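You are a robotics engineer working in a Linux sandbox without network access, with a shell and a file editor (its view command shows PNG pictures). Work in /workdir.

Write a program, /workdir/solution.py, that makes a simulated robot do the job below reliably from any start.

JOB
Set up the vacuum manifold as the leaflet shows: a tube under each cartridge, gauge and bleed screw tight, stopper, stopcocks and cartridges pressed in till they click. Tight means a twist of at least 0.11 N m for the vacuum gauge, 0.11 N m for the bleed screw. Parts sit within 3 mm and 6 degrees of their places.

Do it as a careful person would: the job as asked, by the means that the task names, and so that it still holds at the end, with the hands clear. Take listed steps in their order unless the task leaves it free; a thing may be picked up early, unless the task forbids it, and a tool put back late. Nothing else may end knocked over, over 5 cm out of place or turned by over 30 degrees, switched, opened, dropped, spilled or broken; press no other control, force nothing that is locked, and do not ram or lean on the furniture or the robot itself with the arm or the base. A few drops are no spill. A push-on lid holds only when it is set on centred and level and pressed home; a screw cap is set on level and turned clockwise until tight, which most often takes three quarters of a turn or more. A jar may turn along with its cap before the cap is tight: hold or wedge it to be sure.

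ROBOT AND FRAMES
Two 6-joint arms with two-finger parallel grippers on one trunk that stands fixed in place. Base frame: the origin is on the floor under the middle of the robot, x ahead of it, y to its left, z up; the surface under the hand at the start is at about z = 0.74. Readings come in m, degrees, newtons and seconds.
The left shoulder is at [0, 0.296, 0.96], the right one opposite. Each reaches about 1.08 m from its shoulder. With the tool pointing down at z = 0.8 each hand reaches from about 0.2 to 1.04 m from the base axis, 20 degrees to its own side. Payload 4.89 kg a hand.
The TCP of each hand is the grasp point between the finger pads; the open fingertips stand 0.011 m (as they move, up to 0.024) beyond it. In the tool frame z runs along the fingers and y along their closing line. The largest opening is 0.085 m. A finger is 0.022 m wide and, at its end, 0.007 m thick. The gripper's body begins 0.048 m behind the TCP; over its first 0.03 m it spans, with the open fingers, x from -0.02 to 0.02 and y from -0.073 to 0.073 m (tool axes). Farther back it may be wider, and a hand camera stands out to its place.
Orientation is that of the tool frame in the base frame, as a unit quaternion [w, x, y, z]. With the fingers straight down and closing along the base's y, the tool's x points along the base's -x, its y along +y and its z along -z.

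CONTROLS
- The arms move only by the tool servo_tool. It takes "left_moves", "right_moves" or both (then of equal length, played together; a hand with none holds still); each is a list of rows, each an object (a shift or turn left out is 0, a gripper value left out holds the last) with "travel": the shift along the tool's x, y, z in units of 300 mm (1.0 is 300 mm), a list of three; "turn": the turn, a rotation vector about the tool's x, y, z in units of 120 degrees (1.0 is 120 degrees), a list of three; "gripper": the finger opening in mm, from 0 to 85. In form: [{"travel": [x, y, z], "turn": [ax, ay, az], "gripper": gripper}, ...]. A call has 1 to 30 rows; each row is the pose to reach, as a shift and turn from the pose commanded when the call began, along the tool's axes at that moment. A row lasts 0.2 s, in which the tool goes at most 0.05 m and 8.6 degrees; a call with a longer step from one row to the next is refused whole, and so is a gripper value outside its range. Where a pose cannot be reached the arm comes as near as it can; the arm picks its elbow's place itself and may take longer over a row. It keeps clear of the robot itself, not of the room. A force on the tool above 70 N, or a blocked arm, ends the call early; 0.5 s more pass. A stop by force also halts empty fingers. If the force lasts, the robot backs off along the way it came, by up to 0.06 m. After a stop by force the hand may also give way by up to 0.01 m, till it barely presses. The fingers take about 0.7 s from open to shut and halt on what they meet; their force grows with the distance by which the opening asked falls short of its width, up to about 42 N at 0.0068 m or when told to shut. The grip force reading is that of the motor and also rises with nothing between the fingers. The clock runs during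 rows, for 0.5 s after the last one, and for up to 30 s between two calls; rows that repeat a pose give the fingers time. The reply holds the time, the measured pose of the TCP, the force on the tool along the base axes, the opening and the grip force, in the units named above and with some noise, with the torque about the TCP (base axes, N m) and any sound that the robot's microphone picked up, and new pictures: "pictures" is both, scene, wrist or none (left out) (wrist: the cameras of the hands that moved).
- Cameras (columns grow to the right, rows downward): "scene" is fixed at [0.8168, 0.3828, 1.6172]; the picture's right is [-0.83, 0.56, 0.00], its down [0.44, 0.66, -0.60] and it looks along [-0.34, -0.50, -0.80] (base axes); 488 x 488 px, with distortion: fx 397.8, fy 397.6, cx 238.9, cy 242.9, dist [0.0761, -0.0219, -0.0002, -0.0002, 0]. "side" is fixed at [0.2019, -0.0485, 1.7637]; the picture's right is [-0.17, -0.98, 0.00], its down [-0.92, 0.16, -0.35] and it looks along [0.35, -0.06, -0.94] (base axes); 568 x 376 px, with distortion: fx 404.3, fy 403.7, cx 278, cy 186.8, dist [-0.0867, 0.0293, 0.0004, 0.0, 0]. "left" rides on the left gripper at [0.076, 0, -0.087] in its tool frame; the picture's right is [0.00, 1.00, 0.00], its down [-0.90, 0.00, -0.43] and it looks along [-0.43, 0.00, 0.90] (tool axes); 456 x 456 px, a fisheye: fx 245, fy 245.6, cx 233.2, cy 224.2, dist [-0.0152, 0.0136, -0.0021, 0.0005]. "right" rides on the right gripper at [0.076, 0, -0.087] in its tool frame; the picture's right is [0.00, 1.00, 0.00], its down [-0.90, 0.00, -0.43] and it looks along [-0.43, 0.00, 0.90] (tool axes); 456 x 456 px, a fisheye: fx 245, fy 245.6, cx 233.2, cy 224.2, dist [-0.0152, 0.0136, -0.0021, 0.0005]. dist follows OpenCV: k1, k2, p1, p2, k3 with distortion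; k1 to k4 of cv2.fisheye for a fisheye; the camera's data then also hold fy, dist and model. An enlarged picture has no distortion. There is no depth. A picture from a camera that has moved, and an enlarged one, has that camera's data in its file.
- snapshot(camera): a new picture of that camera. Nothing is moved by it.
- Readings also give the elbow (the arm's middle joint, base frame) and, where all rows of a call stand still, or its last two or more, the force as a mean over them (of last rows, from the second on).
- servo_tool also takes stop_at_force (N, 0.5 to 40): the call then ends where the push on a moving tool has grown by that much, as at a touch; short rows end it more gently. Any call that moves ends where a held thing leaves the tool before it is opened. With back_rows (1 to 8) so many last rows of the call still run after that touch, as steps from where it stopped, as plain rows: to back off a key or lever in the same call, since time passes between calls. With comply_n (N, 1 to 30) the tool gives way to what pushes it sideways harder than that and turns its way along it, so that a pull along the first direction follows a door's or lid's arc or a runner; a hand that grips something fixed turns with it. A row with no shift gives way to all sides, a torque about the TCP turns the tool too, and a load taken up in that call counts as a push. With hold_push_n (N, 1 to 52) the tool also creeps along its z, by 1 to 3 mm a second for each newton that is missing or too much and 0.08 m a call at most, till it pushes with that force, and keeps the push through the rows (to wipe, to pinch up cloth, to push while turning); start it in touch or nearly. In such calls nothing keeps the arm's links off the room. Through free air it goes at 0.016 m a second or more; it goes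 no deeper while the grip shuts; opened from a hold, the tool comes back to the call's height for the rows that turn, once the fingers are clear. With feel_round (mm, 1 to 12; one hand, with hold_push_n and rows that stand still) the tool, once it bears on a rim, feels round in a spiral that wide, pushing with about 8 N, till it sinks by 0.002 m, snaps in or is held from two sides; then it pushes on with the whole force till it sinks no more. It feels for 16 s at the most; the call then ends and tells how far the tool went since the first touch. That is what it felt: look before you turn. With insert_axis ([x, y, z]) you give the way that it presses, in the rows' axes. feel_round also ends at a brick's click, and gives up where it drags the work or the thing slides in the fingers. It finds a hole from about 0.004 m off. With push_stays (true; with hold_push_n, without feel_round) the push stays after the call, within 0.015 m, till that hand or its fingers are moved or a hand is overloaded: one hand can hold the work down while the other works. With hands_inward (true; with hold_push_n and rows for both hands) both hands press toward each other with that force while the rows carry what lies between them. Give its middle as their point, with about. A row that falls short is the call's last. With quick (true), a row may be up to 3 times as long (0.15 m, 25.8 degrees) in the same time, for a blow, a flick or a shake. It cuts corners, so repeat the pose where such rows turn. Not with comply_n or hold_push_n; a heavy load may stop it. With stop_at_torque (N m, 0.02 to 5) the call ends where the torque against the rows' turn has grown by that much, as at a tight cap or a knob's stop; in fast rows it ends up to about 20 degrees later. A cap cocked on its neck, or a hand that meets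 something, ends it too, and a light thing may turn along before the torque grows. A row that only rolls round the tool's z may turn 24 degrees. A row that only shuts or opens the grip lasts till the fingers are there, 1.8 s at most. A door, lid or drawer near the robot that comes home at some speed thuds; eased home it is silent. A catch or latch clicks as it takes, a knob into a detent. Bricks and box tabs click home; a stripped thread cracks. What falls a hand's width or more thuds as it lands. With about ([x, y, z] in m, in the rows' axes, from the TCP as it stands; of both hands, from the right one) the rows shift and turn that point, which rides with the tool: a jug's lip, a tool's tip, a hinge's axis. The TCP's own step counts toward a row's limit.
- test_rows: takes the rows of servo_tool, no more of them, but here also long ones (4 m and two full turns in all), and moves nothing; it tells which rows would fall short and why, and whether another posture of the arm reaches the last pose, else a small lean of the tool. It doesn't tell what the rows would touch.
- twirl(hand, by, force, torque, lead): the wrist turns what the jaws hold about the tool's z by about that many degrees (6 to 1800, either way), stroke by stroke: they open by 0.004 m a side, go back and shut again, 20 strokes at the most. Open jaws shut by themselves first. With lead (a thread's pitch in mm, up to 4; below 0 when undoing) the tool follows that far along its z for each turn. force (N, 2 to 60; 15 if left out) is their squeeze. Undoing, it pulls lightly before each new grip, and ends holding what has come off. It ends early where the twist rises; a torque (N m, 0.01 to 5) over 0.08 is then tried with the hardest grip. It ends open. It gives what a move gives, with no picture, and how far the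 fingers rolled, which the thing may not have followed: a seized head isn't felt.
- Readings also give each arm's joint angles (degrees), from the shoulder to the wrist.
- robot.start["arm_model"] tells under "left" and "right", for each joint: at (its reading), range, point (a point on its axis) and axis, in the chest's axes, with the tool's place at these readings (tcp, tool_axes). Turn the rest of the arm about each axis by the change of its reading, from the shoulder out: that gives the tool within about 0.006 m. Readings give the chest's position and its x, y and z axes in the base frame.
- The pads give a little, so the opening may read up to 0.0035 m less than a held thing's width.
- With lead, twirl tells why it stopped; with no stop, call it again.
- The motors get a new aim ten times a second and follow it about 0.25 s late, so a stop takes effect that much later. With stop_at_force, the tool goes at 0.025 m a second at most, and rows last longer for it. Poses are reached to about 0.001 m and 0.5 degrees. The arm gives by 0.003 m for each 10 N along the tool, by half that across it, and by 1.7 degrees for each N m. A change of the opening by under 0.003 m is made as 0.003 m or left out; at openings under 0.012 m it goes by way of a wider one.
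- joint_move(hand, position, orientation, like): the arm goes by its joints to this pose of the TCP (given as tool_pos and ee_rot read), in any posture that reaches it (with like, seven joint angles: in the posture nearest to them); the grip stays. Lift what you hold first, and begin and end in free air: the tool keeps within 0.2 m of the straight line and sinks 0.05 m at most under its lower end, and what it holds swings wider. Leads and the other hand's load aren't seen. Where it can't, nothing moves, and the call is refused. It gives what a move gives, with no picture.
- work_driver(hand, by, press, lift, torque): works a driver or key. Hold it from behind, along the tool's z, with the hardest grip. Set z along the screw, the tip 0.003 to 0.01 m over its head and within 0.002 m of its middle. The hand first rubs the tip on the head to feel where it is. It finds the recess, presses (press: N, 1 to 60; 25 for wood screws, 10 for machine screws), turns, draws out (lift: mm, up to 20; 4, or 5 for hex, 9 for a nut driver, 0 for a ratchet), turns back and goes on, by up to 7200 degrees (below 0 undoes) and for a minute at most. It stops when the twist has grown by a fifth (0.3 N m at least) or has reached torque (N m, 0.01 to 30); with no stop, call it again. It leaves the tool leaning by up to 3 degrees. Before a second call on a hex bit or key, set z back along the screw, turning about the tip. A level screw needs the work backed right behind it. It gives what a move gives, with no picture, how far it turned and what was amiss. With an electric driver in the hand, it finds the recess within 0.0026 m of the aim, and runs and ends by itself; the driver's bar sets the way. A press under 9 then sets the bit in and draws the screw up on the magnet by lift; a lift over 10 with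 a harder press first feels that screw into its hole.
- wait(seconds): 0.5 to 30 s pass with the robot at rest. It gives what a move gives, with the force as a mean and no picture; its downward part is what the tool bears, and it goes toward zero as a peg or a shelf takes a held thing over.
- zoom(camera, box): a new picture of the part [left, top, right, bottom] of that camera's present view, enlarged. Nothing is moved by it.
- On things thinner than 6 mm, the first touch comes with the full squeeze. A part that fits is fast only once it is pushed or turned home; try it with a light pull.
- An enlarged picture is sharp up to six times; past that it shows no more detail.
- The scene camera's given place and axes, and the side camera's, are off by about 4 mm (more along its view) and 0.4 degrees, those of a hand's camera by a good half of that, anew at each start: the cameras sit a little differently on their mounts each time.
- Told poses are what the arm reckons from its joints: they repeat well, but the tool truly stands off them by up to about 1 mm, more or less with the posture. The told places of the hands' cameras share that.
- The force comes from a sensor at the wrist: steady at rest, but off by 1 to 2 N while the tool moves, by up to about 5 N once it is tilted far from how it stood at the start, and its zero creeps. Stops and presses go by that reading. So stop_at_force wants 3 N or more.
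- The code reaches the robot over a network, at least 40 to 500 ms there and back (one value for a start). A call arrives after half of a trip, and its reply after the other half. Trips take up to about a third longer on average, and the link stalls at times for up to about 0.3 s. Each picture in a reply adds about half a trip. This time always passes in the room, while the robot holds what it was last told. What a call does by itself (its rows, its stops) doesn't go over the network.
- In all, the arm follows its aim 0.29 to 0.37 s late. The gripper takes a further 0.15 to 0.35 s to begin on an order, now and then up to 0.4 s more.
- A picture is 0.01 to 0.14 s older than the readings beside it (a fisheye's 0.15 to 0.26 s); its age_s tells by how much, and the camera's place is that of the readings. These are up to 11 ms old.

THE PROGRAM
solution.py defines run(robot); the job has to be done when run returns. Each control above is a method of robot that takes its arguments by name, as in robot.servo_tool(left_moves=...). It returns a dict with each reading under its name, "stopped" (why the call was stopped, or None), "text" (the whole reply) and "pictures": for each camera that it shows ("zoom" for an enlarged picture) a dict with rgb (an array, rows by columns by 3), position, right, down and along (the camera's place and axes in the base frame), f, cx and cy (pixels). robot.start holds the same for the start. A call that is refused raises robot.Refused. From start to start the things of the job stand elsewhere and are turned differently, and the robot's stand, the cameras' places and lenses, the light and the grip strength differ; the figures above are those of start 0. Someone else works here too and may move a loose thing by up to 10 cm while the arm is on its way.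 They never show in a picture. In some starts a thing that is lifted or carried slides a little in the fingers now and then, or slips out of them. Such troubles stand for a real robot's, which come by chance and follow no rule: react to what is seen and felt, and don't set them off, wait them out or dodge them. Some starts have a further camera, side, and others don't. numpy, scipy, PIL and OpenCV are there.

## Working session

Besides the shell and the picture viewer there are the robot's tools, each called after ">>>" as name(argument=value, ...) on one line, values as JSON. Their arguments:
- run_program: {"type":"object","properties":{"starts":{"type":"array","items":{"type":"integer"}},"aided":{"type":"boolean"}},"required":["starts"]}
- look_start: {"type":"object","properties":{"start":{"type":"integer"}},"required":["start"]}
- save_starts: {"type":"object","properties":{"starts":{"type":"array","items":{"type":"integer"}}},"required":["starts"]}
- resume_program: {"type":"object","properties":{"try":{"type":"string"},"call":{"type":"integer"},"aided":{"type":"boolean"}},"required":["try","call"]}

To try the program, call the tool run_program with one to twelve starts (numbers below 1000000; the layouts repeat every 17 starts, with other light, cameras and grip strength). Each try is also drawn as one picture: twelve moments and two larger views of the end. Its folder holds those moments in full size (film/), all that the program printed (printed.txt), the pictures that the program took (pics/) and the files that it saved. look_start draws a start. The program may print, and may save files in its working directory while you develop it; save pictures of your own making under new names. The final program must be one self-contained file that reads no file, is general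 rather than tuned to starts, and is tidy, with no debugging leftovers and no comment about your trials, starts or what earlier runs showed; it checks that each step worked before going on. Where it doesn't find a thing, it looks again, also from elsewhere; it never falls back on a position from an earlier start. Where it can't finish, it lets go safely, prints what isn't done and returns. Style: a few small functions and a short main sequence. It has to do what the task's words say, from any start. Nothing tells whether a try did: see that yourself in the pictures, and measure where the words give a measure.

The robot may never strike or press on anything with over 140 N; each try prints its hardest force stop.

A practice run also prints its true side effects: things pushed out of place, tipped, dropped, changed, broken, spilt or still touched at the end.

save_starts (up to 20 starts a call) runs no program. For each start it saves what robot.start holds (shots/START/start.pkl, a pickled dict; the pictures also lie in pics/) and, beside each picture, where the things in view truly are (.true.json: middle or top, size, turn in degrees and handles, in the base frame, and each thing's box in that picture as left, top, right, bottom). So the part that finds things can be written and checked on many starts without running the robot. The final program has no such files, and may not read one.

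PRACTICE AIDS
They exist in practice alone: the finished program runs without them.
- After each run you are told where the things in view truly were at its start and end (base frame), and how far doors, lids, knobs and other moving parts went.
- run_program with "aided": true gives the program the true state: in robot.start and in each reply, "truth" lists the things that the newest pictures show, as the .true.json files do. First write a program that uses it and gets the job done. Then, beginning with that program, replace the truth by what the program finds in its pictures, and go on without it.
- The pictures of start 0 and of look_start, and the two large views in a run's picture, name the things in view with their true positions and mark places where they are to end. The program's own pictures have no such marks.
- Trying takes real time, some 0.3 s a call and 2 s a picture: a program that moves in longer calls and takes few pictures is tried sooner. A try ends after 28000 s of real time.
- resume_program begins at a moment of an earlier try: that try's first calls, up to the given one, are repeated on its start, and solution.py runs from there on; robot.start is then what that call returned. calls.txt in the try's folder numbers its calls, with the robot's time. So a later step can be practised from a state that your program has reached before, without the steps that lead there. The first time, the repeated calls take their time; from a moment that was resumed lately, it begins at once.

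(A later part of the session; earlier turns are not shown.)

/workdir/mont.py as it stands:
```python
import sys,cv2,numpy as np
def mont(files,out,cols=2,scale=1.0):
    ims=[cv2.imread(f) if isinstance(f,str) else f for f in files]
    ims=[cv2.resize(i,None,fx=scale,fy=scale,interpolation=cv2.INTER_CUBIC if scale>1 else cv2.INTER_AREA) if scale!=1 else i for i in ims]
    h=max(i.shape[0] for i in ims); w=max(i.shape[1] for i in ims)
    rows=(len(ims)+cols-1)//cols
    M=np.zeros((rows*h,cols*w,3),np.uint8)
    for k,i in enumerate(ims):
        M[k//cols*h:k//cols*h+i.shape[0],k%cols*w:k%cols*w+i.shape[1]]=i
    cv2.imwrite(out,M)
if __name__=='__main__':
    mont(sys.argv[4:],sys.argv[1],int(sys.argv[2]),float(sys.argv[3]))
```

```bash
cd /workdir && cat src/e_find.py src/f_bench.py
```

```text
# ---------------------------------------------------------------- finding things in a picture

LOOSE = (3, 3, 2.5, 12, 12, 15)
BLOBS = {"white": (16, 350, 2500), "black": (6, 70, 700)}


def middle_of(thing, frame):
    return spot(frame, *thing.middle)


def sight_fixture(view, fixture, level):
    """The score and pose of a large thing in a picture."""
    best = 0, None
    centre = shift(*fixture.marks[:, :3].mean(0))
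    guesses = search(view, fixture, level, range(0, 360, 4))[:3]
    for guess in guesses + [guesses[0] @ centre @ turn(Z, 180) @ inv(centre)]:
        if view.shows(apply(guess, fixture.marks[:, :3])).mean() > 0.9:
            frame, score = fit([view], fixture, guess, ON_LEVEL, (5, 4, 2.5))
            frame, score = fit([view], fixture, frame, UPRIGHT, (2.5, 1.5, 1))
            best = max(best, (score, frame), key=lambda item: item[0])
    return best


def blobs(view, paint, solids):
    """The points where patches of this paint lie on the solids."""
    least_width, least_area, most_area = BLOBS.get(paint, (3, 25, 4000))
    count, labels, _, _ = cv2.connectedComponentsWithStats(np.uint8(view.paints[paint] > 0.55))
    depth = cv2.distanceTransform(np.uint8(labels > 0), cv2.DIST_L2, 3)
    points = []
    for label in np.unique(labels[depth > 1.5]):
        patch = labels == label
        ray, point = view.rays(np.argwhere(patch).mean(0)[::-1])[0], view.eye
        for _ in range(25):
            point = point + ray * clearance([point], solids, reach=100)
        pixel = norm(point - view.eye) / view.focal
        if 2 * depth[patch].max() * pixel > least_width and least_area < patch.sum() * pixel ** 2 < most_area:
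            points.append(point)
    return points


@functools.cache
def attitudes(finned):
    """The ways a part may stand, lie or lean, each with a bonus for being likely."""
    ways = [(turn(Z, yaw) @ turn(Y, tilt), 0.03) for tilt in (0, 180) for yaw in range(0, 360, 30 if finned else 360)]
    ways += [(turn(Z, yaw) @ turn(Y, 89) @ turn(Z, roll), 0.03)
             for yaw in range(0, 360, 10) for roll in ((70, -70) if finned else (0,))]
    return ways + [(turn(Z, yaw) @ turn(Y, tilt) @ turn(Z, roll), 0) for tilt in (25, 50, 70, 110, 130)
                   for yaw in range(0, 360, 20) for roll in ((90, 180, -90) if finned else (0,))]


def paint_template(outlines, paints, wanted):
    """A filter that answers with 1 to a part that shows just these outlines, and its top left corner."""
    corner = np.floor(np.vstack(outlines).min(0)).astype(int) - 3
    labels = np.zeros((np.vstack(outlines).max(0) - corner + 4).astype(int)[::-1], np.uint8)
    for outline, paint in zip(outlines, paints):
        hull = cv2.convexHull(np.int32((outline - corner) * 8))
        cv2.fillConvexPoly(labels, hull, wanted.index(paint) + 1 if paint in wanted else 0, shift=3)
    layers, total = [], 1e-9
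    for index, paint in enumerate(wanted, 1):
        inside = np.float32(labels == index)
        ring = cv2.dilate(inside, np.ones((3, 3), np.uint8), iterations=2) - inside
        weight = np.sqrt(inside.sum()) * (0.6 if paint == "white" else 1)
        layers.append(weight * (inside / (inside.sum() + 1e-6) - 0.7 * ring / (ring.sum() + 1e-6)))
        total += weight
    return np.float32(np.dstack(layers) / max(total, 8)), corner


def sight_part(view, part, point, reach=12, cell=1.25):
    """The score and pose of a small part that rests near this point."""
    wanted = sorted(set(part.paints) & set(view.paints))
    centre, scale = view.project(point), norm(point - view.eye) / view.focal / cell
    half = int((reach + 0.8 * part.length + 15) / cell)
    maps = cv2.GaussianBlur(np.dstack([view.paints[paint] for paint in wanted]), (0, 0), 0.4 / scale)
    maps = cv2.warpAffine(maps, np.column_stack([np.eye(2) * scale, half - scale * centre]), (2 * half, 2 * half))
    shells = [skin([solid]) - part.middle for solid in part.solids]
    guesses = []
    for spin, bonus in attitudes(bool(part.fin)):
        turned = [apply(spin, shell) for shell in shells]
        height = point[2] - min(shell[:, 2].min() for shell in turned)
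        middle = view.on_level(centre, height)[0]
        order = np.argsort([-norm(middle + shell.mean(0) - view.eye) for shell in turned])
        outlines = [(view.project(middle + turned[i]) - centre) * scale + half for i in order]
        template, corner = paint_template(outlines, [part.paints[i] for i in order], wanted)
        if max(template.shape) > 2 * half:
            continue
        _, match, _, place = cv2.minMaxLoc(cv2.matchTemplate(maps, template, cv2.TM_CCORR))
        guesses.append((match + bonus, view.on_level(centre + (place - corner) / scale, height)[0], spin))
    guesses.sort(key=lambda guess: -guess[0])
    found = []
    for match, middle, spin in guesses:
        if match < max(0.3, guesses[0][0] - 0.15) or len(found) == 4:
            break
        if all(spin[:3, 2] @ other[:3, 2] < 0.9 or part.fin and spin[:3, 0] @ other[:3, 0] < 0.5 for *_, other in found):
            frame, score = fit([view], part, shift(*middle) @ spin @ shift(*-part.middle), LOOSE,
                               (3, 2, 1.2, 0.8), axes=shift(*middle))
            found.append(((match + score) / 2, frame, spin))
    return max(found, key=lambda item: item[0], default=(0, None))[:2]
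# ---------------------------------------------------------------- the bench

TABLE = 740


class Bench:
    """The two hands, and where the things round them are."""

    def __init__(self, robot):
        self.hands = left, right = Hand(robot, "left"), Hand(robot, "right")
        left.other, right.other = right, left
        self.room = [box((200, 1500), (-900, 900), (0, 950))]
        self.at, self.last_seen, self.seated, self.decoys = {}, {}, [], []

    def solids(self, without=None, level=TABLE):
        things = [placed(thing.solids, frame) for thing, frame in self.at.items() if thing is not without]
        return [box((100, 1500), (-900, 1500), (0, level)), *self.room, *itertools.chain(*things)]

    def seat_of(self, thing):
        return self.at[thing.seat.carrier] @ thing.seat.pose

    def update(self, thing, frame):
        """Notes a thing's pose. What is assembled moves as one."""
        group = [TANK, *self.seated]
        if thing in group and thing in self.at:
            change = frame @ inv(self.at[thing])
            self.at.update({member: change @ self.at[member] for member in group})
        self.at[thing] = frame

    def forget(self, thing):
        self.last_seen[thing] = middle_of(thing, self.at.pop(thing))

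    def park(self, hand):
        if apart(hand.tool, hand.park) > 5:
            hand.travel(hand.park, self.solids())

    def go(self, hand, goal, gap=None):
        """Takes a hand to the goal, with the other one out of the way unless it holds something."""
        if not hand.other.thing:
            self.park(hand.other)
        hand.travel(goal, self.solids(), gap)

    def view(self, point, direction, distance, width):
        """A picture of a point from about this direction, by a free hand; None if none gets there."""
        solids, options = self.solids(), []
        for hand, spin, lean in itertools.product(self.hands, range(-150, 151, 30), (0, 0.25, 0.55)):
            along = unit(np.add(direction, lean * unit((point - hand.chain.base) * (1, 1, 0))))
            tool = (frame_along(along, -X, point) @ turn(Z, spin) @ shift(z=-distance) @ turn(Y, 4)
                    @ shift(*-CAMERA[:3, 3]))
            options.append((effort(hand, tool) + 120 * lean, hand, tool))
        for _, hand, tool in sorted(options, key=lambda option: option[0]):
            near = solids + (hand.other.body() if hand.other.thing else hand.other.arm(hand.other.park))
            if not hand.thing and hand.arm_fits(tool, near) and gripper_room(tool, 85, near) > 20:
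                self.go(hand, tool, 85)
                return hand.look(point, width)
        return None

    def survey(self, focus, near=False):
        """Yields pictures of the table: from above, nearest to the focus first, then from the sides."""
        if near:
            yield from filter(None, [self.view(focus, -Z, 280, 320)])
        middle = self.at[PLATE][:3, 3] if PLATE in self.at else np.array([730, -330, TABLE])
        rows = (-90, 110, 310, 500) if PLATE in self.at else (0, 200)
        for columns, direction in (((-150, 100), -Z), ((-270, -20, 200), (0.2, 0.3, -1)), ((-150, 100), (0.4, -0.3, -1))):
            places = [middle + (x, y, 0) for x in columns for y in rows]
            for place in sorted(places, key=lambda place: norm(place - focus)):
                yield from filter(None, [self.view(place, direction, 400, 470)])


def effort(hand, tool):
    """A cost for how far a pose is from the hand's present one and from its own side."""
    return 0.15 * angle_between(hand.tool, tool) + 0.03 * apart(hand.tool, tool) + 0.05 * apart(hand.park, tool)


def calibrate(bench):
    """Finds how each camera sits on its mount from the look of its own finger pads."""
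    for hand in bench.hands:
        hand.travel(hand.park, bench.solids(), gap=50)
        hand.wait()
        view = hand.look(spot(hand.tool, z=5), 80)
        view.hand_solids = []
        frame, score = fit([view], Pads(), hand.tool, (9, 9, 9, 0, 0, 0), (4, 3, 2, 1.2, 0.8, 0.5, 0.4))
        hand.eye = spot(inv(frame), *view.eye)
        note('mount', hand.eye, float(score))  # DEV


def find_fixtures(bench, wanted, focus, near=False):
    """Looks over the table until all these large things are found."""
    wanted = list(wanted)
    for view in bench.survey(focus, near):
        for fixture in list(wanted):
            tubes = [tube for tube in TUBES if tube not in bench.seated and tube not in bench.last_seen]
            model = tube_stand(len(tubes)) if fixture is STAND else fixture
            level = bench.at[fixture][2, 3] if fixture in bench.seated else TABLE
            score, frame = sight_fixture(view, model, level)
            note('sight', fixture.name, float(score), frame is not None and brief(frame))  # DEV
            if score > model.sure:
                wanted.remove(fixture)
                bench.update(fixture, frame)
                if fixture is STAND:
                    bench.at.update({tube: frame @ shift(x, 0, 4) for tube, x in zip(tubes[::-1], TUBE_SEATS[::-1])})
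        if not wanted:
            return
    raise Trouble(f"the {wanted[0].name} was not found")


def sightings(bench, view, parts):
    """The small parts that a picture seems to show, each as score, part and pose."""
    fixed = [thing for thing in bench.at if thing not in parts]
    solids = [box((0, 2000), (-2000, 2000), (0, TABLE)), *bench.room]
    solids += [solid for thing in fixed for solid in placed(thing.opaque, bench.at[thing])]
    decoys = [*bench.decoys, *apply(bench.at[PLATE], WIDE_HOLES)]
    known = [solid for thing in fixed if isinstance(thing, Part) for solid in placed(thing.solids, bench.at[thing])]
    known += placed([box((-90, 60), (-13, 13), (28, 31))], bench.at[LID]) if LID in bench.at else []
    for paint in view.paints:
        suspects = [part for part in parts if paint in part.paints and (paint != "white" or part in (GAUGE, *TUBES))]
        for point in blobs(view, paint, solids) if suspects else ():
            on_room = clearance([point], bench.room) < 3 and point[2] > TABLE + (40 if paint in HUES else 12)
            if (on_room or clearance([point], known) < 4 or norm(np.subtract(decoys, point), axis=1).min() < 6
                    or view.covered(point[None], view.hand_solids)[0]):
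                continue
            score, frame, part = max(((*sight_part(view, part, point), part) for part in suspects), key=lambda s: s[0])
            if score > 0:
                slant = 1 + unit(point - view.eye)[2]
                note('  sight', part.name, float(score), 'slant', float(slant), brief(frame))  # DEV
                yield score - 0.25 * slant, part, frame


def find_parts(bench, wanted, focus, near=False):
    """Looks over the table until the first of these small parts is found, and for a while for the others."""
    held = [hand.thing for hand in bench.hands]
    parts = [part for part in dict.fromkeys([*wanted, *FITTINGS]) if part not in bench.seated + held]
    best = dict.fromkeys(parts, 0.55)
    for count, view in enumerate(bench.survey(focus, near), 1):
        for score, part, frame in list(sightings(bench, view, parts)):
            if score > best[part]:
                best[part], bench.at[part] = score, frame
        if all(best[part] > 0.66 for part in wanted) or count >= 7 and wanted[0] in bench.at:
            return
    raise Trouble(f"the {wanted[0].name} was not found")


def find(bench, thing):
    """Finds a thing that is not where it was thought to be, or that was not seen yet."""
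    if thing in bench.at:
        return
    focus = bench.last_seen.get(thing)
    if isinstance(thing, Fixture):
        find_fixtures(bench, [thing], focus, near=True)
    elif focus is not None:
        find_parts(bench, [thing], focus * (1, 1, 0) + TABLE * Z, near=True)
    elif thing in TUBES:
        find_fixtures(bench, [STAND], bench.at[STAND][:3, 3], near=True)
    else:
        missing = [part for part in FITTINGS if part not in bench.at]
        find_parts(bench, [thing, *missing], bench.at[PLATE][:3, 3])


def find_everything_large(bench):
    find_fixtures(bench, [PLATE], np.array([830, -400, TABLE]))
    bench.room = surroundings(bench.at[PLATE])
    find_fixtures(bench, [TANK, RACK, LID, STAND], bench.at[PLATE][:3, 3] + (0, 330, 0))
```

```bash
cd /workdir && cat src/g_plan.py src/h_work.py src/z_main.py
```

```text
# ---------------------------------------------------------------- choosing grasps

HOVER = 45


@functools.cache
def grasps_across(part, low, high, width):
    """Grasps on a stretch of a part that come from its +x side, square or at a slant."""
    pad = np.array([(x, 0, z) for x in range(-11, 12) for z in range(-37, 1)])
    girth = max(section[0] for section in part.sections) + 1.5
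    free_from = max(spot(grasp.pose, z=fingertip(grasp.width))[2] for grasp in part.tops) - 1
    grasps = []
    for lean, depth in itertools.product(range(-90, 91, 15), (3, 4.5, 5.5, 7, 11, 15)):
        slant = turn(Y, lean - 90)
        across, _, along = apply(slant, pad).T
        sink = -depth - across.min()
        beside, on_axis = along[np.abs(across + sink) < girth], along[np.abs(across + sink) < 0.7]
        for offset in (high - beside.max(), low + 1 - beside.min()):
            contact = min(high, on_axis.max() + offset) - max(low, on_axis.min() + offset)
            if contact > 4.5:
                grasps.append(Grasp(shift(sink, 0, offset) @ slant @ shift(z=-fingertip(width)), width, width + 10,
                                    40 / contact + 30 / min(depth, 8) + 30 / width,
                                    "pass" if beside.max() + offset < free_from else "shift"))
    return grasps


def grasps_by_ends(part):
    return [Grasp(shift(-depth, aside, part.length / 2) @ turn(Y, -90) @ turn(Z, 90) @ shift(z=-fingertip(part.length)),
                  part.length, min(85, part.length + 11), 10 + abs(aside) + 30 / depth, "shift")
            for depth in (3, 5, 7) for aside in (0, -4, 4, -7.5, 7.5)]


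def grasps_over_fin(part):
    """Grasps across body and fin of a stopcock that rests on both."""
    return [grasp._replace(pose=turn(Z, 110 * side) @ shift(y=-3.4 * side) @ grasp.pose, cost=grasp.cost + 40)
            for side in (1, -1) for high in (22, 27.5) for grasp in grasps_across(part, 12, high, 20)
            if grasp.pose[0, 2] < -0.99 and spot(grasp.pose, z=fingertip(20))[0] < -5]


def all_grasps(thing, frame):
    """The grasps on a thing that come from above as it lies."""
    grasps = list(thing.tops)
    if isinstance(thing, Part):
        up = np.degrees(np.arctan2(frame[2, 1], frame[2, 0]))
        rolls = ROUND[::2] if abs(frame[2, 2]) > 0.7 else (0, -12, 12, -25, 25, -40, 40)
        sides = [grasp for hold in thing.holds for grasp in grasps_across(thing, *hold)] + grasps_by_ends(thing)
        sides = [grasp._replace(pose=spin @ grasp.pose) for spin in (turn(Z, up + roll) for roll in rolls) for grasp in sides]
        sides += grasps_over_fin(thing) if thing.fin else []
        grasps += [grasp._replace(pose=grasp.pose @ flip) for flip in (np.eye(4), turn(Z, 180)) for grasp in sides]
    return [grasp for grasp in grasps if frame[2, :3] @ grasp.pose[:3, 2] < -0.6]


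def grasp_room(thing, frame, grasp, solids):
    """The clearance of the fingers from other things as they come and shut; below 0 if they don't get there."""
    tool, own = frame @ grasp.pose, placed(thing.solids, frame)
    least = gripper_room(tool, grasp.opening, solids)
    if least < 0 or gripper_room(tool, grasp.width + 1, own) < 0.2:
        return -1
    for back in (0, 8, 18, 30):
        if gripper_room(tool @ shift(z=-back), grasp.opening, own) < 1:
            return -1
        least = min(least, gripper_room(tool @ shift(z=-back), grasp.opening, solids))
    return least


def placement(bench, hand, thing, held, opening):
    """The best pose of the tool with the thing in its seat, or None. The camera looks along the row."""
    seat, solids = bench.seat_of(thing), bench.solids(without=thing)
    toward = bench.at[thing.seat.carrier][:3, 0] * (-1 if thing is BLEED else 1)
    tools = [seat @ turn(Z, yaw) @ inv(held) for yaw in thing.seat.yaws]
    tools.sort(key=lambda tool: angle_between(tool, hand.park) + 200 * norm(tool[:3, 0] - toward))
    for margin, tool in itertools.product((2.5, 0.5), tools):
        if (hand.arm_fits(tool, solids) and hand.arm_fits(shift(z=thing.seat.rise + 20) @ tool, solids)
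                and gripper_room(tool, opening, solids) > margin):
            return tool
    return None


def meeting(bench, giver, part, held, width):
    """A grasp for the other hand and a pose of the part at which that can take it over, or None."""
    taker, giving, solids = giver.other, inv(held), bench.solids(without=part)
    fingers = placed(gripper(round(width)) + gripper(round(width + 10))[:4], giving)
    toward, tank = bench.at[part.seat.carrier][:3, 0], bench.at[TANK][:3, 3]
    options = []
    for grasp in part.tops:
        seated = bench.seat_of(part) @ grasp.pose
        options.append((grasp.cost + 25 * abs(grasp.pose[:3, 1] @ giving[:3, 1])
                        - (10 * seated[:3, 0] @ toward if part.fin else 0), grasp))
    for _, grasp in sorted(options, key=lambda option: option[0]):
        if (min(gripper_room(grasp.pose, gap, fingers) for gap in (grasp.width, grasp.opening)) < 1
                or gripper_room(grasp.pose, grasp.width + 1, part.solids) < 0.2
                or placement(bench, taker, part, inv(grasp.pose), grasp.opening) is None):
            continue
        facing = (giving[:3, 2] - grasp.pose[:3, 2]) * giver.chain.side
        upright = inv(frame_along(facing, giving[:3, 2] + grasp.pose[:3, 2], part.middle))
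        for height, ahead, roll, swing in itertools.product(
                (100, 150, 220), (-170, -230), (0, 25, -25, 60, -60, 90, -90, 180), (0, 25, -25)):
            place = np.array([tank[0] + ahead, -40, TABLE + height])
            frame = shift(*place) @ turn(Z, swing) @ turn(Y, -roll) @ frame_along(Y, -Z) @ upright
            give, take = frame @ giving, frame @ grasp.pose
            ends = [(giver, give), (giver, give @ shift(z=-HOVER)), (taker, take), (taker, take @ shift(z=-2 * HOVER))]
            if (all(hand.chain.reaches(tool) for hand, tool in ends)
                    and all(hand.arm_fits(tool, solids) and gripper_room(tool, 40, solids) > 20 for hand, tool in ends)
                    and taker.arm_fits(take, giver.arm(give))):
                return grasp, frame
    return None


def choose_grasp(bench, thing):
    """The hand and the grasp that suit a thing best as it lies."""
    frame = bench.at[thing]
    lowest = apply(frame, skin(thing.solids))[:, 2].min()
    level = lowest if isinstance(thing, Part) and abs(lowest - TABLE) < 4 else TABLE
    solids = bench.solids(without=thing, level=level - 0.5)
    table, others = solids[:1], solids[1:]
    options = []
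    for grasp in all_grasps(thing, frame):
        tool = frame @ grasp.pose
        if apply(tool, skin(gripper(round(grasp.width, 1))[:4]))[:, 2].min() > level + 0.8:
            options += [(grasp.cost + effort(hand, tool) + 0.5 * (180 - tilt_of(tool)), hand, grasp)
                        for hand in bench.hands if hand.chain.reaches(tool)]
    options.sort(key=lambda option: option[0])

    @functools.cache
    def room(index):
        _, hand, grasp = options[index]
        tool, near = frame @ grasp.pose, solids + hand.other.arm(hand.other.park)
        if not all(hand.arm_fits(tool @ shift(z=-back), near) for back in (0, HOVER)):
            return -1
        return grasp_room(thing, frame, grasp, others) if gripper_room(tool, grasp.opening, table) > 1 else -1

    for use, margin in (("seat", 2.5), ("seat", 1), ("pass", 2.5), ("pass", 1.2), ("shift", 2.5), ("shift", 0.3)):
        for index, (_, hand, grasp) in enumerate(options):
            if grasp.use != use or room(index) < margin:
                continue
            if (use == "seat" and placement(bench, hand, thing, inv(grasp.pose), grasp.opening) is not None
                    or use == "pass" and meeting(bench, hand, thing, inv(grasp.pose), grasp.width) or use == "shift"):
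                note('plan', thing.name, hand.name, use, 'w', grasp.width, 'room', float(room(index)), brief(frame @ grasp.pose))  # DEV
                return hand, grasp
    raise Trouble(f"no grasp reaches the {thing.name}")
# ---------------------------------------------------------------- handling

def glance(hand, thing, frame):
    width = thing.length + 50 if isinstance(thing, Part) else 150
    return [hand.look(spot(frame, *point), width) for point in thing.glances]


def look_twice(hand, thing, frame, hover, solids):
    """Pictures of a thing from the hover pose and, for a small part, from beside that too."""
    views = glance(hand, thing, frame)
    for aside in ((0, 30), (0, -30), (30, 0), (-30, 0), (0, 0)) if isinstance(thing, Part) else ():
        second = hover @ shift(*aside, -15)
        if hand.arm_fits(second, solids) and gripper_room(second, hand.gap, solids) > 8:
            hand.line(second)
            return views + glance(hand, thing, frame)
    return views


def measure(bench, hand, thing, hover):
    """Measures a loose thing from close by. If it is not there, it is forgotten."""
    frame = bench.at[thing]
    views = look_twice(hand, thing, frame, hover, bench.solids())
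    guesses, slack, hiders = [frame], UPRIGHT, []
    if thing in TUBES and thing not in bench.last_seen:
        slack, hiders = (3, 3, 1, 1, 1, 0), placed(STAND.solids, bench.at[STAND])
    elif isinstance(thing, Part):
        slack, hiders = ANY_WAY, placed(PLATE.solids, bench.at[PLATE])
        lowest = apply(frame, skin(thing.solids))[:, 2].min()
        _, fresh = sight_part(views[0], thing, views[0].on_level(views[0].project(middle_of(thing, frame)), lowest)[0])
        guesses += [fresh] * (fresh is not None)
    fits = [fit(views, thing, guess, slack, hiders=hiders, axes=guess @ shift(*thing.middle)) for guess in guesses]
    frame, score = max(fits, key=lambda item: item[1])
    note('measure', thing.name, [round(s, 2) for _, s in fits], brief(frame), 'was', brief(bench.at[thing]))  # DEV
    show(views, thing, frame)  # DEV
    if score < thing.sure:
        if thing in TUBES and thing not in bench.last_seen:
            del bench.at[thing]
        else:
            bench.forget(thing)
        raise Trouble(f"the {thing.name} is not where it was")
    bench.at[thing] = frame


def check_hold(bench, hand):
    """Notices when the fingers have lost their thing."""
    if hand.thing and hand.gap < max(hand.grasp.width - 9, 0.3):
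        thing, hand.thing = hand.thing, None
        bench.last_seen[thing] = middle_of(thing, hand.tool @ hand.held)
        raise Trouble(f"the {thing.name} slipped from the fingers")


def measure_held(bench, hand):
    """Measures how the thing sits between the fingers."""
    check_hold(bench, hand)
    thing, frame = hand.thing, hand.tool @ hand.held
    views = glance(hand, thing, frame)
    pad = spot(hand.tool, z=fingertip(hand.gap) - 8)
    axes = frame_along(frame[:3, 2], np.cross(hand.tool[:3, 1], frame[:3, 2]), pad)
    spin = 0.7 if isinstance(thing, Fixture) else 10 * bool(thing.fin)
    best, score = fit(views, thing, frame, (1, 0.3, 1, 0.7, 1.5, spin), (2.5, 1.5, 0.8, 0.5), axes=axes)
    note('held', thing.name, float(score), delta(axes, frame, best))  # DEV
    for drop in (0, 4, 8):
        slid, rival = fit(views, thing, shift(z=-drop) @ frame, (4, 0.3, 4, 1, 12, 3 * spin), axes=axes)
        if rival > score + 0.08:
            best, score = slid, rival
            note('  slid', drop, float(score), delta(axes, frame, best))  # DEV
    show(views, thing, best)  # DEV
    hand.held = inv(hand.tool) @ best


def close_on(hand, thing, frame, grasp):
    """Brings the open fingers round a thing and shuts them."""
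    goal = frame @ grasp.pose
    hand.line(goal @ shift(z=-HOVER), gap=grasp.opening)
    hand.line(goal @ shift(z=-8), step=5, rest=0, stop_at_force=8)
    if apart(hand.tool, goal) < 11:
        hand.line(goal, step=2, stop_at_force=6)
    if apart(hand.tool, goal) < 2.5 and grasp.width - 4 < hand.grip(0) < grasp.width + 2:
        hand.thing, hand.grasp, hand.held = thing, grasp, inv(hand.tool) @ frame
        return
    hand.grip(grasp.opening)
    hand.line(goal @ shift(z=-HOVER))
    raise Trouble(f"the fingers did not close on the {thing.name}")


def let_go(hand, back=HOVER):
    hand.thing = None
    hand.grip(hand.grasp.opening)
    hand.line(hand.tool @ shift(z=-back), step=12)


def pick_up(bench, thing):
    """Finds a thing, measures it from close by, takes it and lifts it. Gives the hand that holds it."""
    find(bench, thing)
    hand, grasp = choose_grasp(bench, thing)
    for _ in range(4):
        hover = bench.at[thing] @ grasp.pose @ shift(z=-HOVER)
        bench.go(hand, hover, grasp.opening + 10)
        measure(bench, hand, thing, hover)
        looker, (hand, grasp) = hand, choose_grasp(bench, thing)
        better = bench.at[thing] @ grasp.pose @ shift(z=-HOVER)
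        if hand is looker and apart(better, hover) < 15 and angle_between(better, hover) < 20:
            break
    else:
        raise Trouble(f"the {thing.name} does not measure the same twice")
    close_on(hand, thing, bench.at[thing], grasp)
    del bench.at[thing]
    hand.line(shift(z=40 if thing in TUBES else 14) @ hand.tool, step=6, rest=0)
    hand.line(hand.tool @ shift(z=-HOVER), step=15)
    check_hold(bench, hand)
    return hand


def hand_over(bench, giver):
    """Passes a part to the other hand, which takes it from its top end. Gives that hand."""
    part, taker = giver.thing, giver.other
    measure_held(bench, giver)
    plan = meeting(bench, giver, part, giver.held, giver.grasp.width)
    if not plan:
        set_down(bench, giver)
        raise Trouble(f"the {part.name} can't be passed as it is held")
    grasp, frame = plan
    bench.go(giver, frame @ inv(giver.held))
    measure_held(bench, giver)
    frame = giver.tool @ giver.held
    hover = frame @ grasp.pose @ shift(z=-max(HOVER, part.length - 15))
    bench.go(taker, hover, grasp.opening + 10)
    fingers = placed(gripper(round(giver.gap)), giver.tool)
    views = look_twice(taker, part, frame, hover, bench.solids() + fingers)
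    frame, score = fit(views, part, frame, (3, 3, 3, 1.5, 1.5, 4 * bool(part.fin)), hiders=fingers,
                       axes=frame @ shift(*part.middle))
    note('offered', part.name, float(score), delta(frame, giver.tool @ giver.held, frame))  # DEV
    show(views, part, frame)  # DEV
    check_hold(bench, giver)
    if score < part.sure:
        raise Trouble(f"the {part.name} is not seen in the other hand")
    close_on(taker, part, frame, grasp)
    let_go(giver)
    check_hold(bench, taker)
    return taker


def set_down(bench, hand):
    """Lays what the hand holds on a free part of the table."""
    thing, solids = hand.thing, bench.solids()
    now, points = hand.tool @ hand.held, skin(thing.solids)
    axis = now[:3, 2] * (1, 1, 0) if abs(now[2, 2]) < 0.9 else now[2, 2] * Z
    level = frame_along(axis, now[:3, 0]) @ shift(*-thing.middle)
    level = shift(z=TABLE - apply(level, points)[:, 2].min()) @ level
    places = [bench.at[PLATE][:3, 3] * (1, 1, 0) + (x, y, 0) for x in range(-250, 0, 40) for y in range(0, 500, 40)]
    places.sort(key=lambda place: norm(place[:2] - hand.tool[:2, 3]))
    for margin, place, yaw in itertools.product((45, 20), places, (0, 45, -45, 90, -90)):
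        frame = shift(*place) @ turn(Z, yaw) @ level
        goal = frame @ inv(hand.held)
        if (clearance(apply(frame, points), solids[1:]) > margin and hand.arm_fits(goal, solids)
                and gripper_room(goal, hand.grasp.opening, solids[1:]) > 10):
            bench.go(hand, shift(z=40) @ goal)
            hand.line(shift(z=-3) @ goal, step=2, stop_at_force=4)
            check_hold(bench, hand)
            bench.at[thing] = frame
            bench.last_seen[thing] = middle_of(thing, frame)
            return let_go(hand)
    raise Trouble(f"there is no room to lay the {thing.name} down")


def measure_carrier(bench, hand, carrier):
    """Measures the tank, rack or lid from where the hand is, and finds it anew if it has been moved."""
    frame = bench.at[carrier]
    views = glance(hand, carrier, frame)
    hiders = hand.body()[-len(hand.load):] if hand.thing else []
    hiders += [solid for thing in bench.seated if thing in FITTINGS for solid in placed(thing.solids, bench.at[thing])]
    frame, score = fit(views, carrier, frame, UPRIGHT, (6, 4, 2.5, 1.5, 0.8, 0.5), hiders)
    note('carrier', carrier.name, float(score), brief(frame), delta(frame, bench.at[carrier], frame))  # DEV
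    show(views, carrier, frame)  # DEV
    if score < carrier.sure:
        find_fixtures(bench, [carrier], frame[:3, 3], near=True)
        raise Trouble(f"the {carrier.name} is not where it was")
    bench.update(carrier, frame)


def aim(bench, hand):
    """Carries a thing over its seat and measures both. Gives the tool's pose with the thing seated."""
    thing, carrier = hand.thing, hand.thing.seat.carrier
    goal = placement(bench, hand, thing, hand.held, hand.grasp.opening)
    if goal is None:
        set_down(bench, hand)
        raise Trouble(f"the {thing.name} can't be seated as it is held")
    yaw = inv(bench.seat_of(thing)) @ goal @ hand.held
    over = shift(z=thing.seat.rise) @ goal
    if carrier is TANK:
        eye = spot(inv(bench.at[TANK]) @ over @ CAMERA)
        bench.go(hand, shift(*bench.at[TANK][:3, 1] * ((-76 if thing is RACK else -160) - eye[1]) + 15 * Z) @ over)
        measure_carrier(bench, hand, carrier)
        hand.line(shift(z=thing.seat.rise) @ bench.seat_of(thing) @ yaw @ inv(hand.held))
    else:
        bench.go(hand, over)
        measure_carrier(bench, hand, carrier)
    measure_held(bench, hand)
    return bench.seat_of(thing) @ yaw @ inv(hand.held)


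def height_over(hand, goal):
    return hand.tool[2, 3] - goal[2, 3]


def set_in(bench, hand, goal):
    """Lowers a thing till it stands on its seat."""
    if height_over(hand, goal) > 30:
        hand.line(shift(z=8) @ goal, step=5, rest=0, stop_at_force=6)
    if height_over(hand, goal) < 30:
        hand.line(shift(z=-4) @ goal, step=1.5, stop_at_force=5)
    note('set in', hand.thing.name, float(height_over(hand, goal)))  # DEV
    check_hold(bench, hand)
    if height_over(hand, goal) > 3:
        raise Trouble(f"the {hand.thing.name} caught on its way in")


def press_on(bench, hand, goal):
    set_in(bench, hand, goal)
    hand.servo([hand.tool] * 6, hold_push_n=20)


def click_in(bench, hand, goal):
    """Feeds a stem into its port and presses till it clicks."""
    heard = hand.line(shift(z=-1) @ goal, step=1.5, stop_at_force=5)["text"]
    note('touch', hand.thing.name, float(height_over(hand, goal)))  # DEV
    if height_over(hand, goal) > 6.5:
        heard += hand.servo([hand.tool] * 10, hold_push_n=32, feel_round=3)["text"]
    if "click" not in heard:
        heard += hand.servo([hand.tool] * 12, hold_push_n=32)["text"]
    note('pressed', hand.thing.name, float(height_over(hand, goal)), "click" in heard)  # DEV
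    check_hold(bench, hand)
    if "click" not in heard:
        raise Trouble(f"the {hand.thing.name} did not click")


def screw_in(bench, hand, goal):
    """Sets a thread into its boss and turns it till it is tight."""
    hand.line(shift(z=-1) @ goal, step=1.5, stop_at_force=5)
    note('touch', hand.thing.name, float(height_over(hand, goal)))  # DEV
    for _ in range(3):
        reply = hand.call("twirl", hand=hand.name, by=1080, force=25, torque=0.16, lead=1.5)
        note('twirled', hand.thing.name, float(height_over(hand, goal)))  # DEV
        if reply["stopped"]:
            return


def put_in(bench, hand, fasten):
    """Puts what the hand holds into its seat, fastens it, lets go and looks how it sits."""
    thing, goal = hand.thing, aim(bench, hand)
    over = shift(z=thing.seat.rise) @ goal
    hand.settle(shift(z=-7) @ over)
    try:
        fasten(bench, hand, goal)
    except Trouble:
        hand.line(shift(z=over[2, 3] - hand.tool[2, 3]) @ hand.tool, step=8)
        raise
    bench.at[thing] = hand.tool @ hand.held
    let_go(hand, 55)
    bench.seated.append(thing)
    views = glance(hand, thing, goal @ hand.held)
    frame, score = fit(views, thing, goal @ hand.held, UPRIGHT if isinstance(thing, Fixture) else (2, 2, 2, 3, 3, 10))
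    note('seated', thing.name, float(score), delta(frame, goal @ hand.held, frame))  # DEV
    show(views, thing, frame)  # DEV
    bench.at[thing] = frame if isinstance(thing, Fixture) else bench.seat_of(thing)


def install(bench, thing, fasten):
    """Gets one thing from wherever it is into its seat."""
    hand = next((hand for hand in bench.hands if hand.thing is thing), None) or pick_up(bench, thing)
    if hand.grasp.use == "shift":
        return set_down(bench, hand)
    put_in(bench, hand_over(bench, hand) if hand.grasp.use == "pass" else hand, fasten)
# ---------------------------------------------------------------- the job

STEPS = [(RACK, set_in), *((tube, set_in) for tube in TUBES), (LID, press_on), (GAUGE, screw_in), (BLEED, screw_in),
         *((part, click_in) for part in (STOPPER, *STOPCOCKS, *CARTRIDGES))]


def do_step(bench, thing, fasten):
    for _ in range(6):
        try:
            for hand in bench.hands:
                check_hold(bench, hand)
            install(bench, thing, fasten)
        except Trouble as trouble:
            print(f"{thing.name}: {trouble}")
            note('TROUBLE', trouble)  # DEV
        if thing in bench.seated:
            return
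    raise Trouble(f"the {thing.name} could not be put in")


def run(robot):
    bench = Bench(robot)
    try:
        if not restore(bench):  # DEV
            calibrate(bench)
            find_everything_large(bench)
        for thing, fasten in STEPS:
            if thing in bench.seated: continue  # DEV
            checkpoint(bench, thing)  # DEV
            do_step(bench, thing, fasten)
    except Trouble as trouble:
        print("Stopped:", trouble)
    for hand in bench.hands:
        bench.park(hand)
    print("Not done:", ", ".join(thing.name for thing, _ in STEPS if thing not in bench.seated) or "nothing")
```

```bash
cd /workdir && cat devhooks.py build.py dev.py fits.py ed.py
```

```text
import pickle, base64, time, traceback, re
np.set_printoptions(precision=2, suppress=True, linewidth=200)
STATE=None
_S={'t':0,'n':0,'pic':0}
def _log(s):
    with open('log.txt','a') as f: f.write(s+'\n')
def note(*a):
    _log('## '+' '.join(('%.2f'%x if isinstance(x,float) else str(x)) for x in a))
def brief(T):
    return '(%.1f %.1f %.1f yaw %.1f tilt %.1f)'%(*T[:3,3],yaw_of(T),np.degrees(np.arccos(np.clip(T[2,2],-1,1))))
def trace(hand,control,args,reply):
    _S['n']+=1; _S['t']=reply['time_s']
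    a={k:(len(v) if k.endswith('_moves') else v) for k,v in args.items()}
    extra=[l for l in reply['text'].split('\n') if not re.match(r'(time_s|left_|right_|chest|left joints allow|right joints allow)',l) and l.strip()]
    _log('%d %.1fs %s %s %s -> %s gap %.1f F%s T%s %s %s'%(_S['n'],reply['time_s'],hand.name[0],control[:5],' '.join('%s=%s'%(k.replace('left_','').replace('right_',''),v) for k,v in a.items()),brief(hand.tool),hand.gap,hand.force.round(1),hand.torque.round(2),reply['stopped'] or '',' | '.join(extra)[:400]))
def keep(view,picture):
    _S['n']+=1; _S['pic']+=1; view.number=_S['n']
    _log('%d zoom %s f=%.0f'%(_S['n'],view.hand.name[0],view.focal))
    with open('views.pkl','ab') as f: pickle.dump(dict(n=_S['n'],hand=view.hand.name,distance=view.distance,tool=view.hand.tool,gap=view.hand.gap,eye=view.hand.eye,told=view.told,other=(view.hand.other.tool,view.hand.other.gap)),f)
STOP=None
def delta(axes,a,b):
    "b against a in axes"
    d=inv(axes)@b@inv(a)@axes
    return 'd[%.1f %.1f %.1f | %.1f %.1f %.1f]'%(*d[:3,3],*Rotation.from_matrix(d[:3,:3]).as_rotvec(degrees=True))
def show(views,thing,frame):
    with open('fits.pkl','ab') as f: pickle.dump(dict(views=[v.number for v in views],thing=thing.name,frame=frame),f)
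def _things(): return {t.name:t for t in [TANK,RACK,LID,PLATE,STAND,*TUBES,*FITTINGS]}
def checkpoint(bench,thing):
    st=dict(n=_S['n'],at={t.name:f for t,f in bench.at.items()},last={t.name:f for t,f in bench.last_seen.items()},seated=[t.name for t in bench.seated],decoys=bench.decoys,mount=[h.eye for h in bench.hands])
    pickle.dump(st,open('state_%s.pkl'%thing.name.replace(' ','_'),'wb'))
    note('=====',thing.name,'call',_S['n'],'t',float(_S['t']))
    if STOP==thing.name: raise Trouble('dev stop')
def restore(bench):
    if not STATE: return False
    st=pickle.loads(base64.b64decode(STATE)); T=_things(); _S['n']=st['n']
    bench.at={T[n]:f for n,f in st['at'].items()}; bench.last_seen={T[n]:f for n,f in st['last'].items()}
    bench.seated=[T[n] for n in st['seated']]; bench.decoys=st['decoys']
    for h,m in zip(bench.hands,st['mount']): h.eye=m
    bench.room=surroundings(bench.at[PLATE]); return True
"""python3 build.py [final | exp/file.py | -] [state.pkl] [stop=name]"""
import glob,sys,base64,re
args=[a for a in sys.argv[1:] if '=' not in a]; opts=dict(a.split('=') for a in sys.argv[1:] if '=' in a)
what=args[0] if args else '-'
files=sorted(glob.glob('/workdir/src/[a-z]_*.py'))
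text='\n\n\n'.join(open(f).read().strip('\n') for f in files)+'\n'
if what=='final':
    text=''.join(l for l in text.splitlines(True) if not l.rstrip().endswith('# DEV'))
else:
    text+='\n\n'+open('/workdir/devhooks.py').read()
    if len(args)>1: text+='\nSTATE=%r\n'%base64.b64encode(open(args[1],'rb').read())
    if 'stop' in opts: text+='\nSTOP=%r\n'%opts['stop'].replace('_',' ')
    if what!='-': text+='\n\n'+open(what).read()
compile(text,'solution.py','exec')
open('/workdir/solution.py','w').write(text)
print(len(text.splitlines()),'lines')
import glob,json,pickle,time,sys
import numpy as np, cv2
from mont import mont
np.set_printoptions(precision=2,suppress=True,linewidth=170)
def keep(*a): pass
def trace(*a): pass
def note(*a): pass
for f in sorted(glob.glob('/workdir/src/[a-y]_*.py')): exec(compile(open(f).read(),f,'exec'))
class FakeHand:
    def __init__(s): s.eye=CAMERA[:3,3]; s.tool=np.eye(4); s.gap=85; s.load=[]
def loadview(path,hand=None):
    path=path.replace('.png','').replace('.json','')
    c=json.load(open(path+'.json')); c['rgb']=cv2.imread(path+'.png')[:,:,::-1].copy()
    if hand is None: hand=FakeHand(); hand.tool=shift(*(np.array(c['position'])*1000-CAMERA[:3,3]))
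    v=View(c,hand,(c['position'][2]*1000-745)/max(.3,-c['along'][2])); v.raw=c['rgb']; return v
def draw(v,items,scale=1.0,gamma=0.7):
    im=np.ascontiguousarray((255*(v.raw[:,:,::-1]/255.)**gamma).astype(np.uint8))
    im=cv2.resize(im,None,fx=scale,fy=scale,interpolation=cv2.INTER_CUBIC)
    for model,T,*col in items:
        for u in v.project(apply(T,model.edges(v,T)[:,:3])):
            u=(u+.5)*scale-.5
            if np.abs(u).max()<5000: cv2.circle(im,(int(u[0]*16),int(u[1]*16)),12,col[0] if col else (255,0,255),-1,cv2.LINE_AA,4)
    return im
def truth(s):
    out={}
    for f in glob.glob(f'/workdir/shots/{s%17}/pics/*.true.json'):
        for t in json.load(open(f))['things']: out[(t['name'],tuple(t['centre']))]=t
    return list(out.values())
def runviews(run):
    """views of a try, with the tool, gap and mount error they were taken with"""
    out=[]; f=open(run+'/views.pkl','rb'); files=sorted(glob.glob(run+'/pics/*_zoom.png'),key=lambda p:int(p.split('/')[-1].split('_')[0])); recs=[]
    while True:
        try: recs.append(pickle.load(f))
        except EOFError: break
    files=files[-len(recs):] if len(files)>len(recs) else files
    for r,p in zip(recs,files):
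        h=FakeHand(); h.name=r['hand']; h.eye=r['eye']; h.tool=r['tool']; h.gap=r['gap']
        v=loadview(p,h); v.tool=r['tool']; v.gap=r['gap']; v.n=r['n']; v.distance=r.get('distance',v.distance); v.other=r['other']; v.path=p; h.tool=v.tool
        assert np.abs(v.told-r['told']).max()<0.2,(p,r['n'])
        out.append(v)
    return out
def sheet(path,ims,cols):
    h,w=ims[0].shape[:2]; rows=-(-len(ims)//cols); out=np.zeros((rows*h,cols*w,3),np.uint8)
    for i,im in enumerate(ims): out[i//cols*h:i//cols*h+h,i%cols*w:i%cols*w+w]=im
    cv2.imwrite(path,out)
def brief(T):
    return '(%.1f %.1f %.1f yaw %.1f tilt %.1f)'%(*T[:3,3],yaw_of(T),np.degrees(np.arccos(np.clip(T[2,2],-1,1))))
class FakeRobot:
    def __init__(s,start): s.start=pickle.load(open(f'/workdir/shots/{start%17}/start.pkl','rb'))
def fakebench(start=0):
    b=Bench(FakeRobot(start))
    for h in b.hands: h.tool=h.park.copy()
    return b
def things(): return {t.name:t for t in [TANK,RACK,LID,PLATE,STAND,*TUBES,*FITTINGS]}
def loadstate(path,start=0):
    st=pickle.load(open(path,'rb')); T=things(); b=fakebench(start)
    b.at={T[n]:f for n,f in st['at'].items()}; b.seated=[T[n] for n in st['seated']]; b.room=surroundings(b.at[PLATE]); return b
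"""python3 fits.py run n1 n2 ... : draws the fits whose first view number is >= n1 ..., or a range a-b"""
from dev import *
run='runs/'+sys.argv[1]; V={v.n:v for v in runviews(run)}; T=things()
F=[]; f=open(run+'/fits.pkl','rb')
while True:
    try: F.append(pickle.load(f))
    except EOFError: break
want=[]
for a in sys.argv[2:]:
    if '-' in a: lo,hi=map(int,a.split('-')); want+=[n for n in V if lo<=n<=hi]
    else: want.append(int(a))
ims=[]
for n in want:
    v=V[n]; items=[(T[r['thing']],r['frame']) for r in F if n in r['views']]
    im=draw(v,items,1.0 if len(want)>6 else 1.3,.75); cv2.putText(im,str(n),(5,20),0,.7,(0,255,255),2); ims.append(im)
sheet('v/a.png',ims,4 if len(ims)>6 else min(3,len(ims)))
def sub(p,a,b):
    p='/workdir/'+p
    s=open(p).read(); assert s.count(a)==1,(p,a,s.count(a)); open(p,'w').write(s.replace(a,b))
def between(p,a,b,new):
    "replace from the start of a up to (not including) b"
    p='/workdir/'+p
    s=open(p).read(); assert s.count(a)==1,(p,a,s.count(a)); i=s.index(a); j=s.index(b,i+1) if b else len(s)
    open(p,'w').write(s[:i]+new+s[j:])
```

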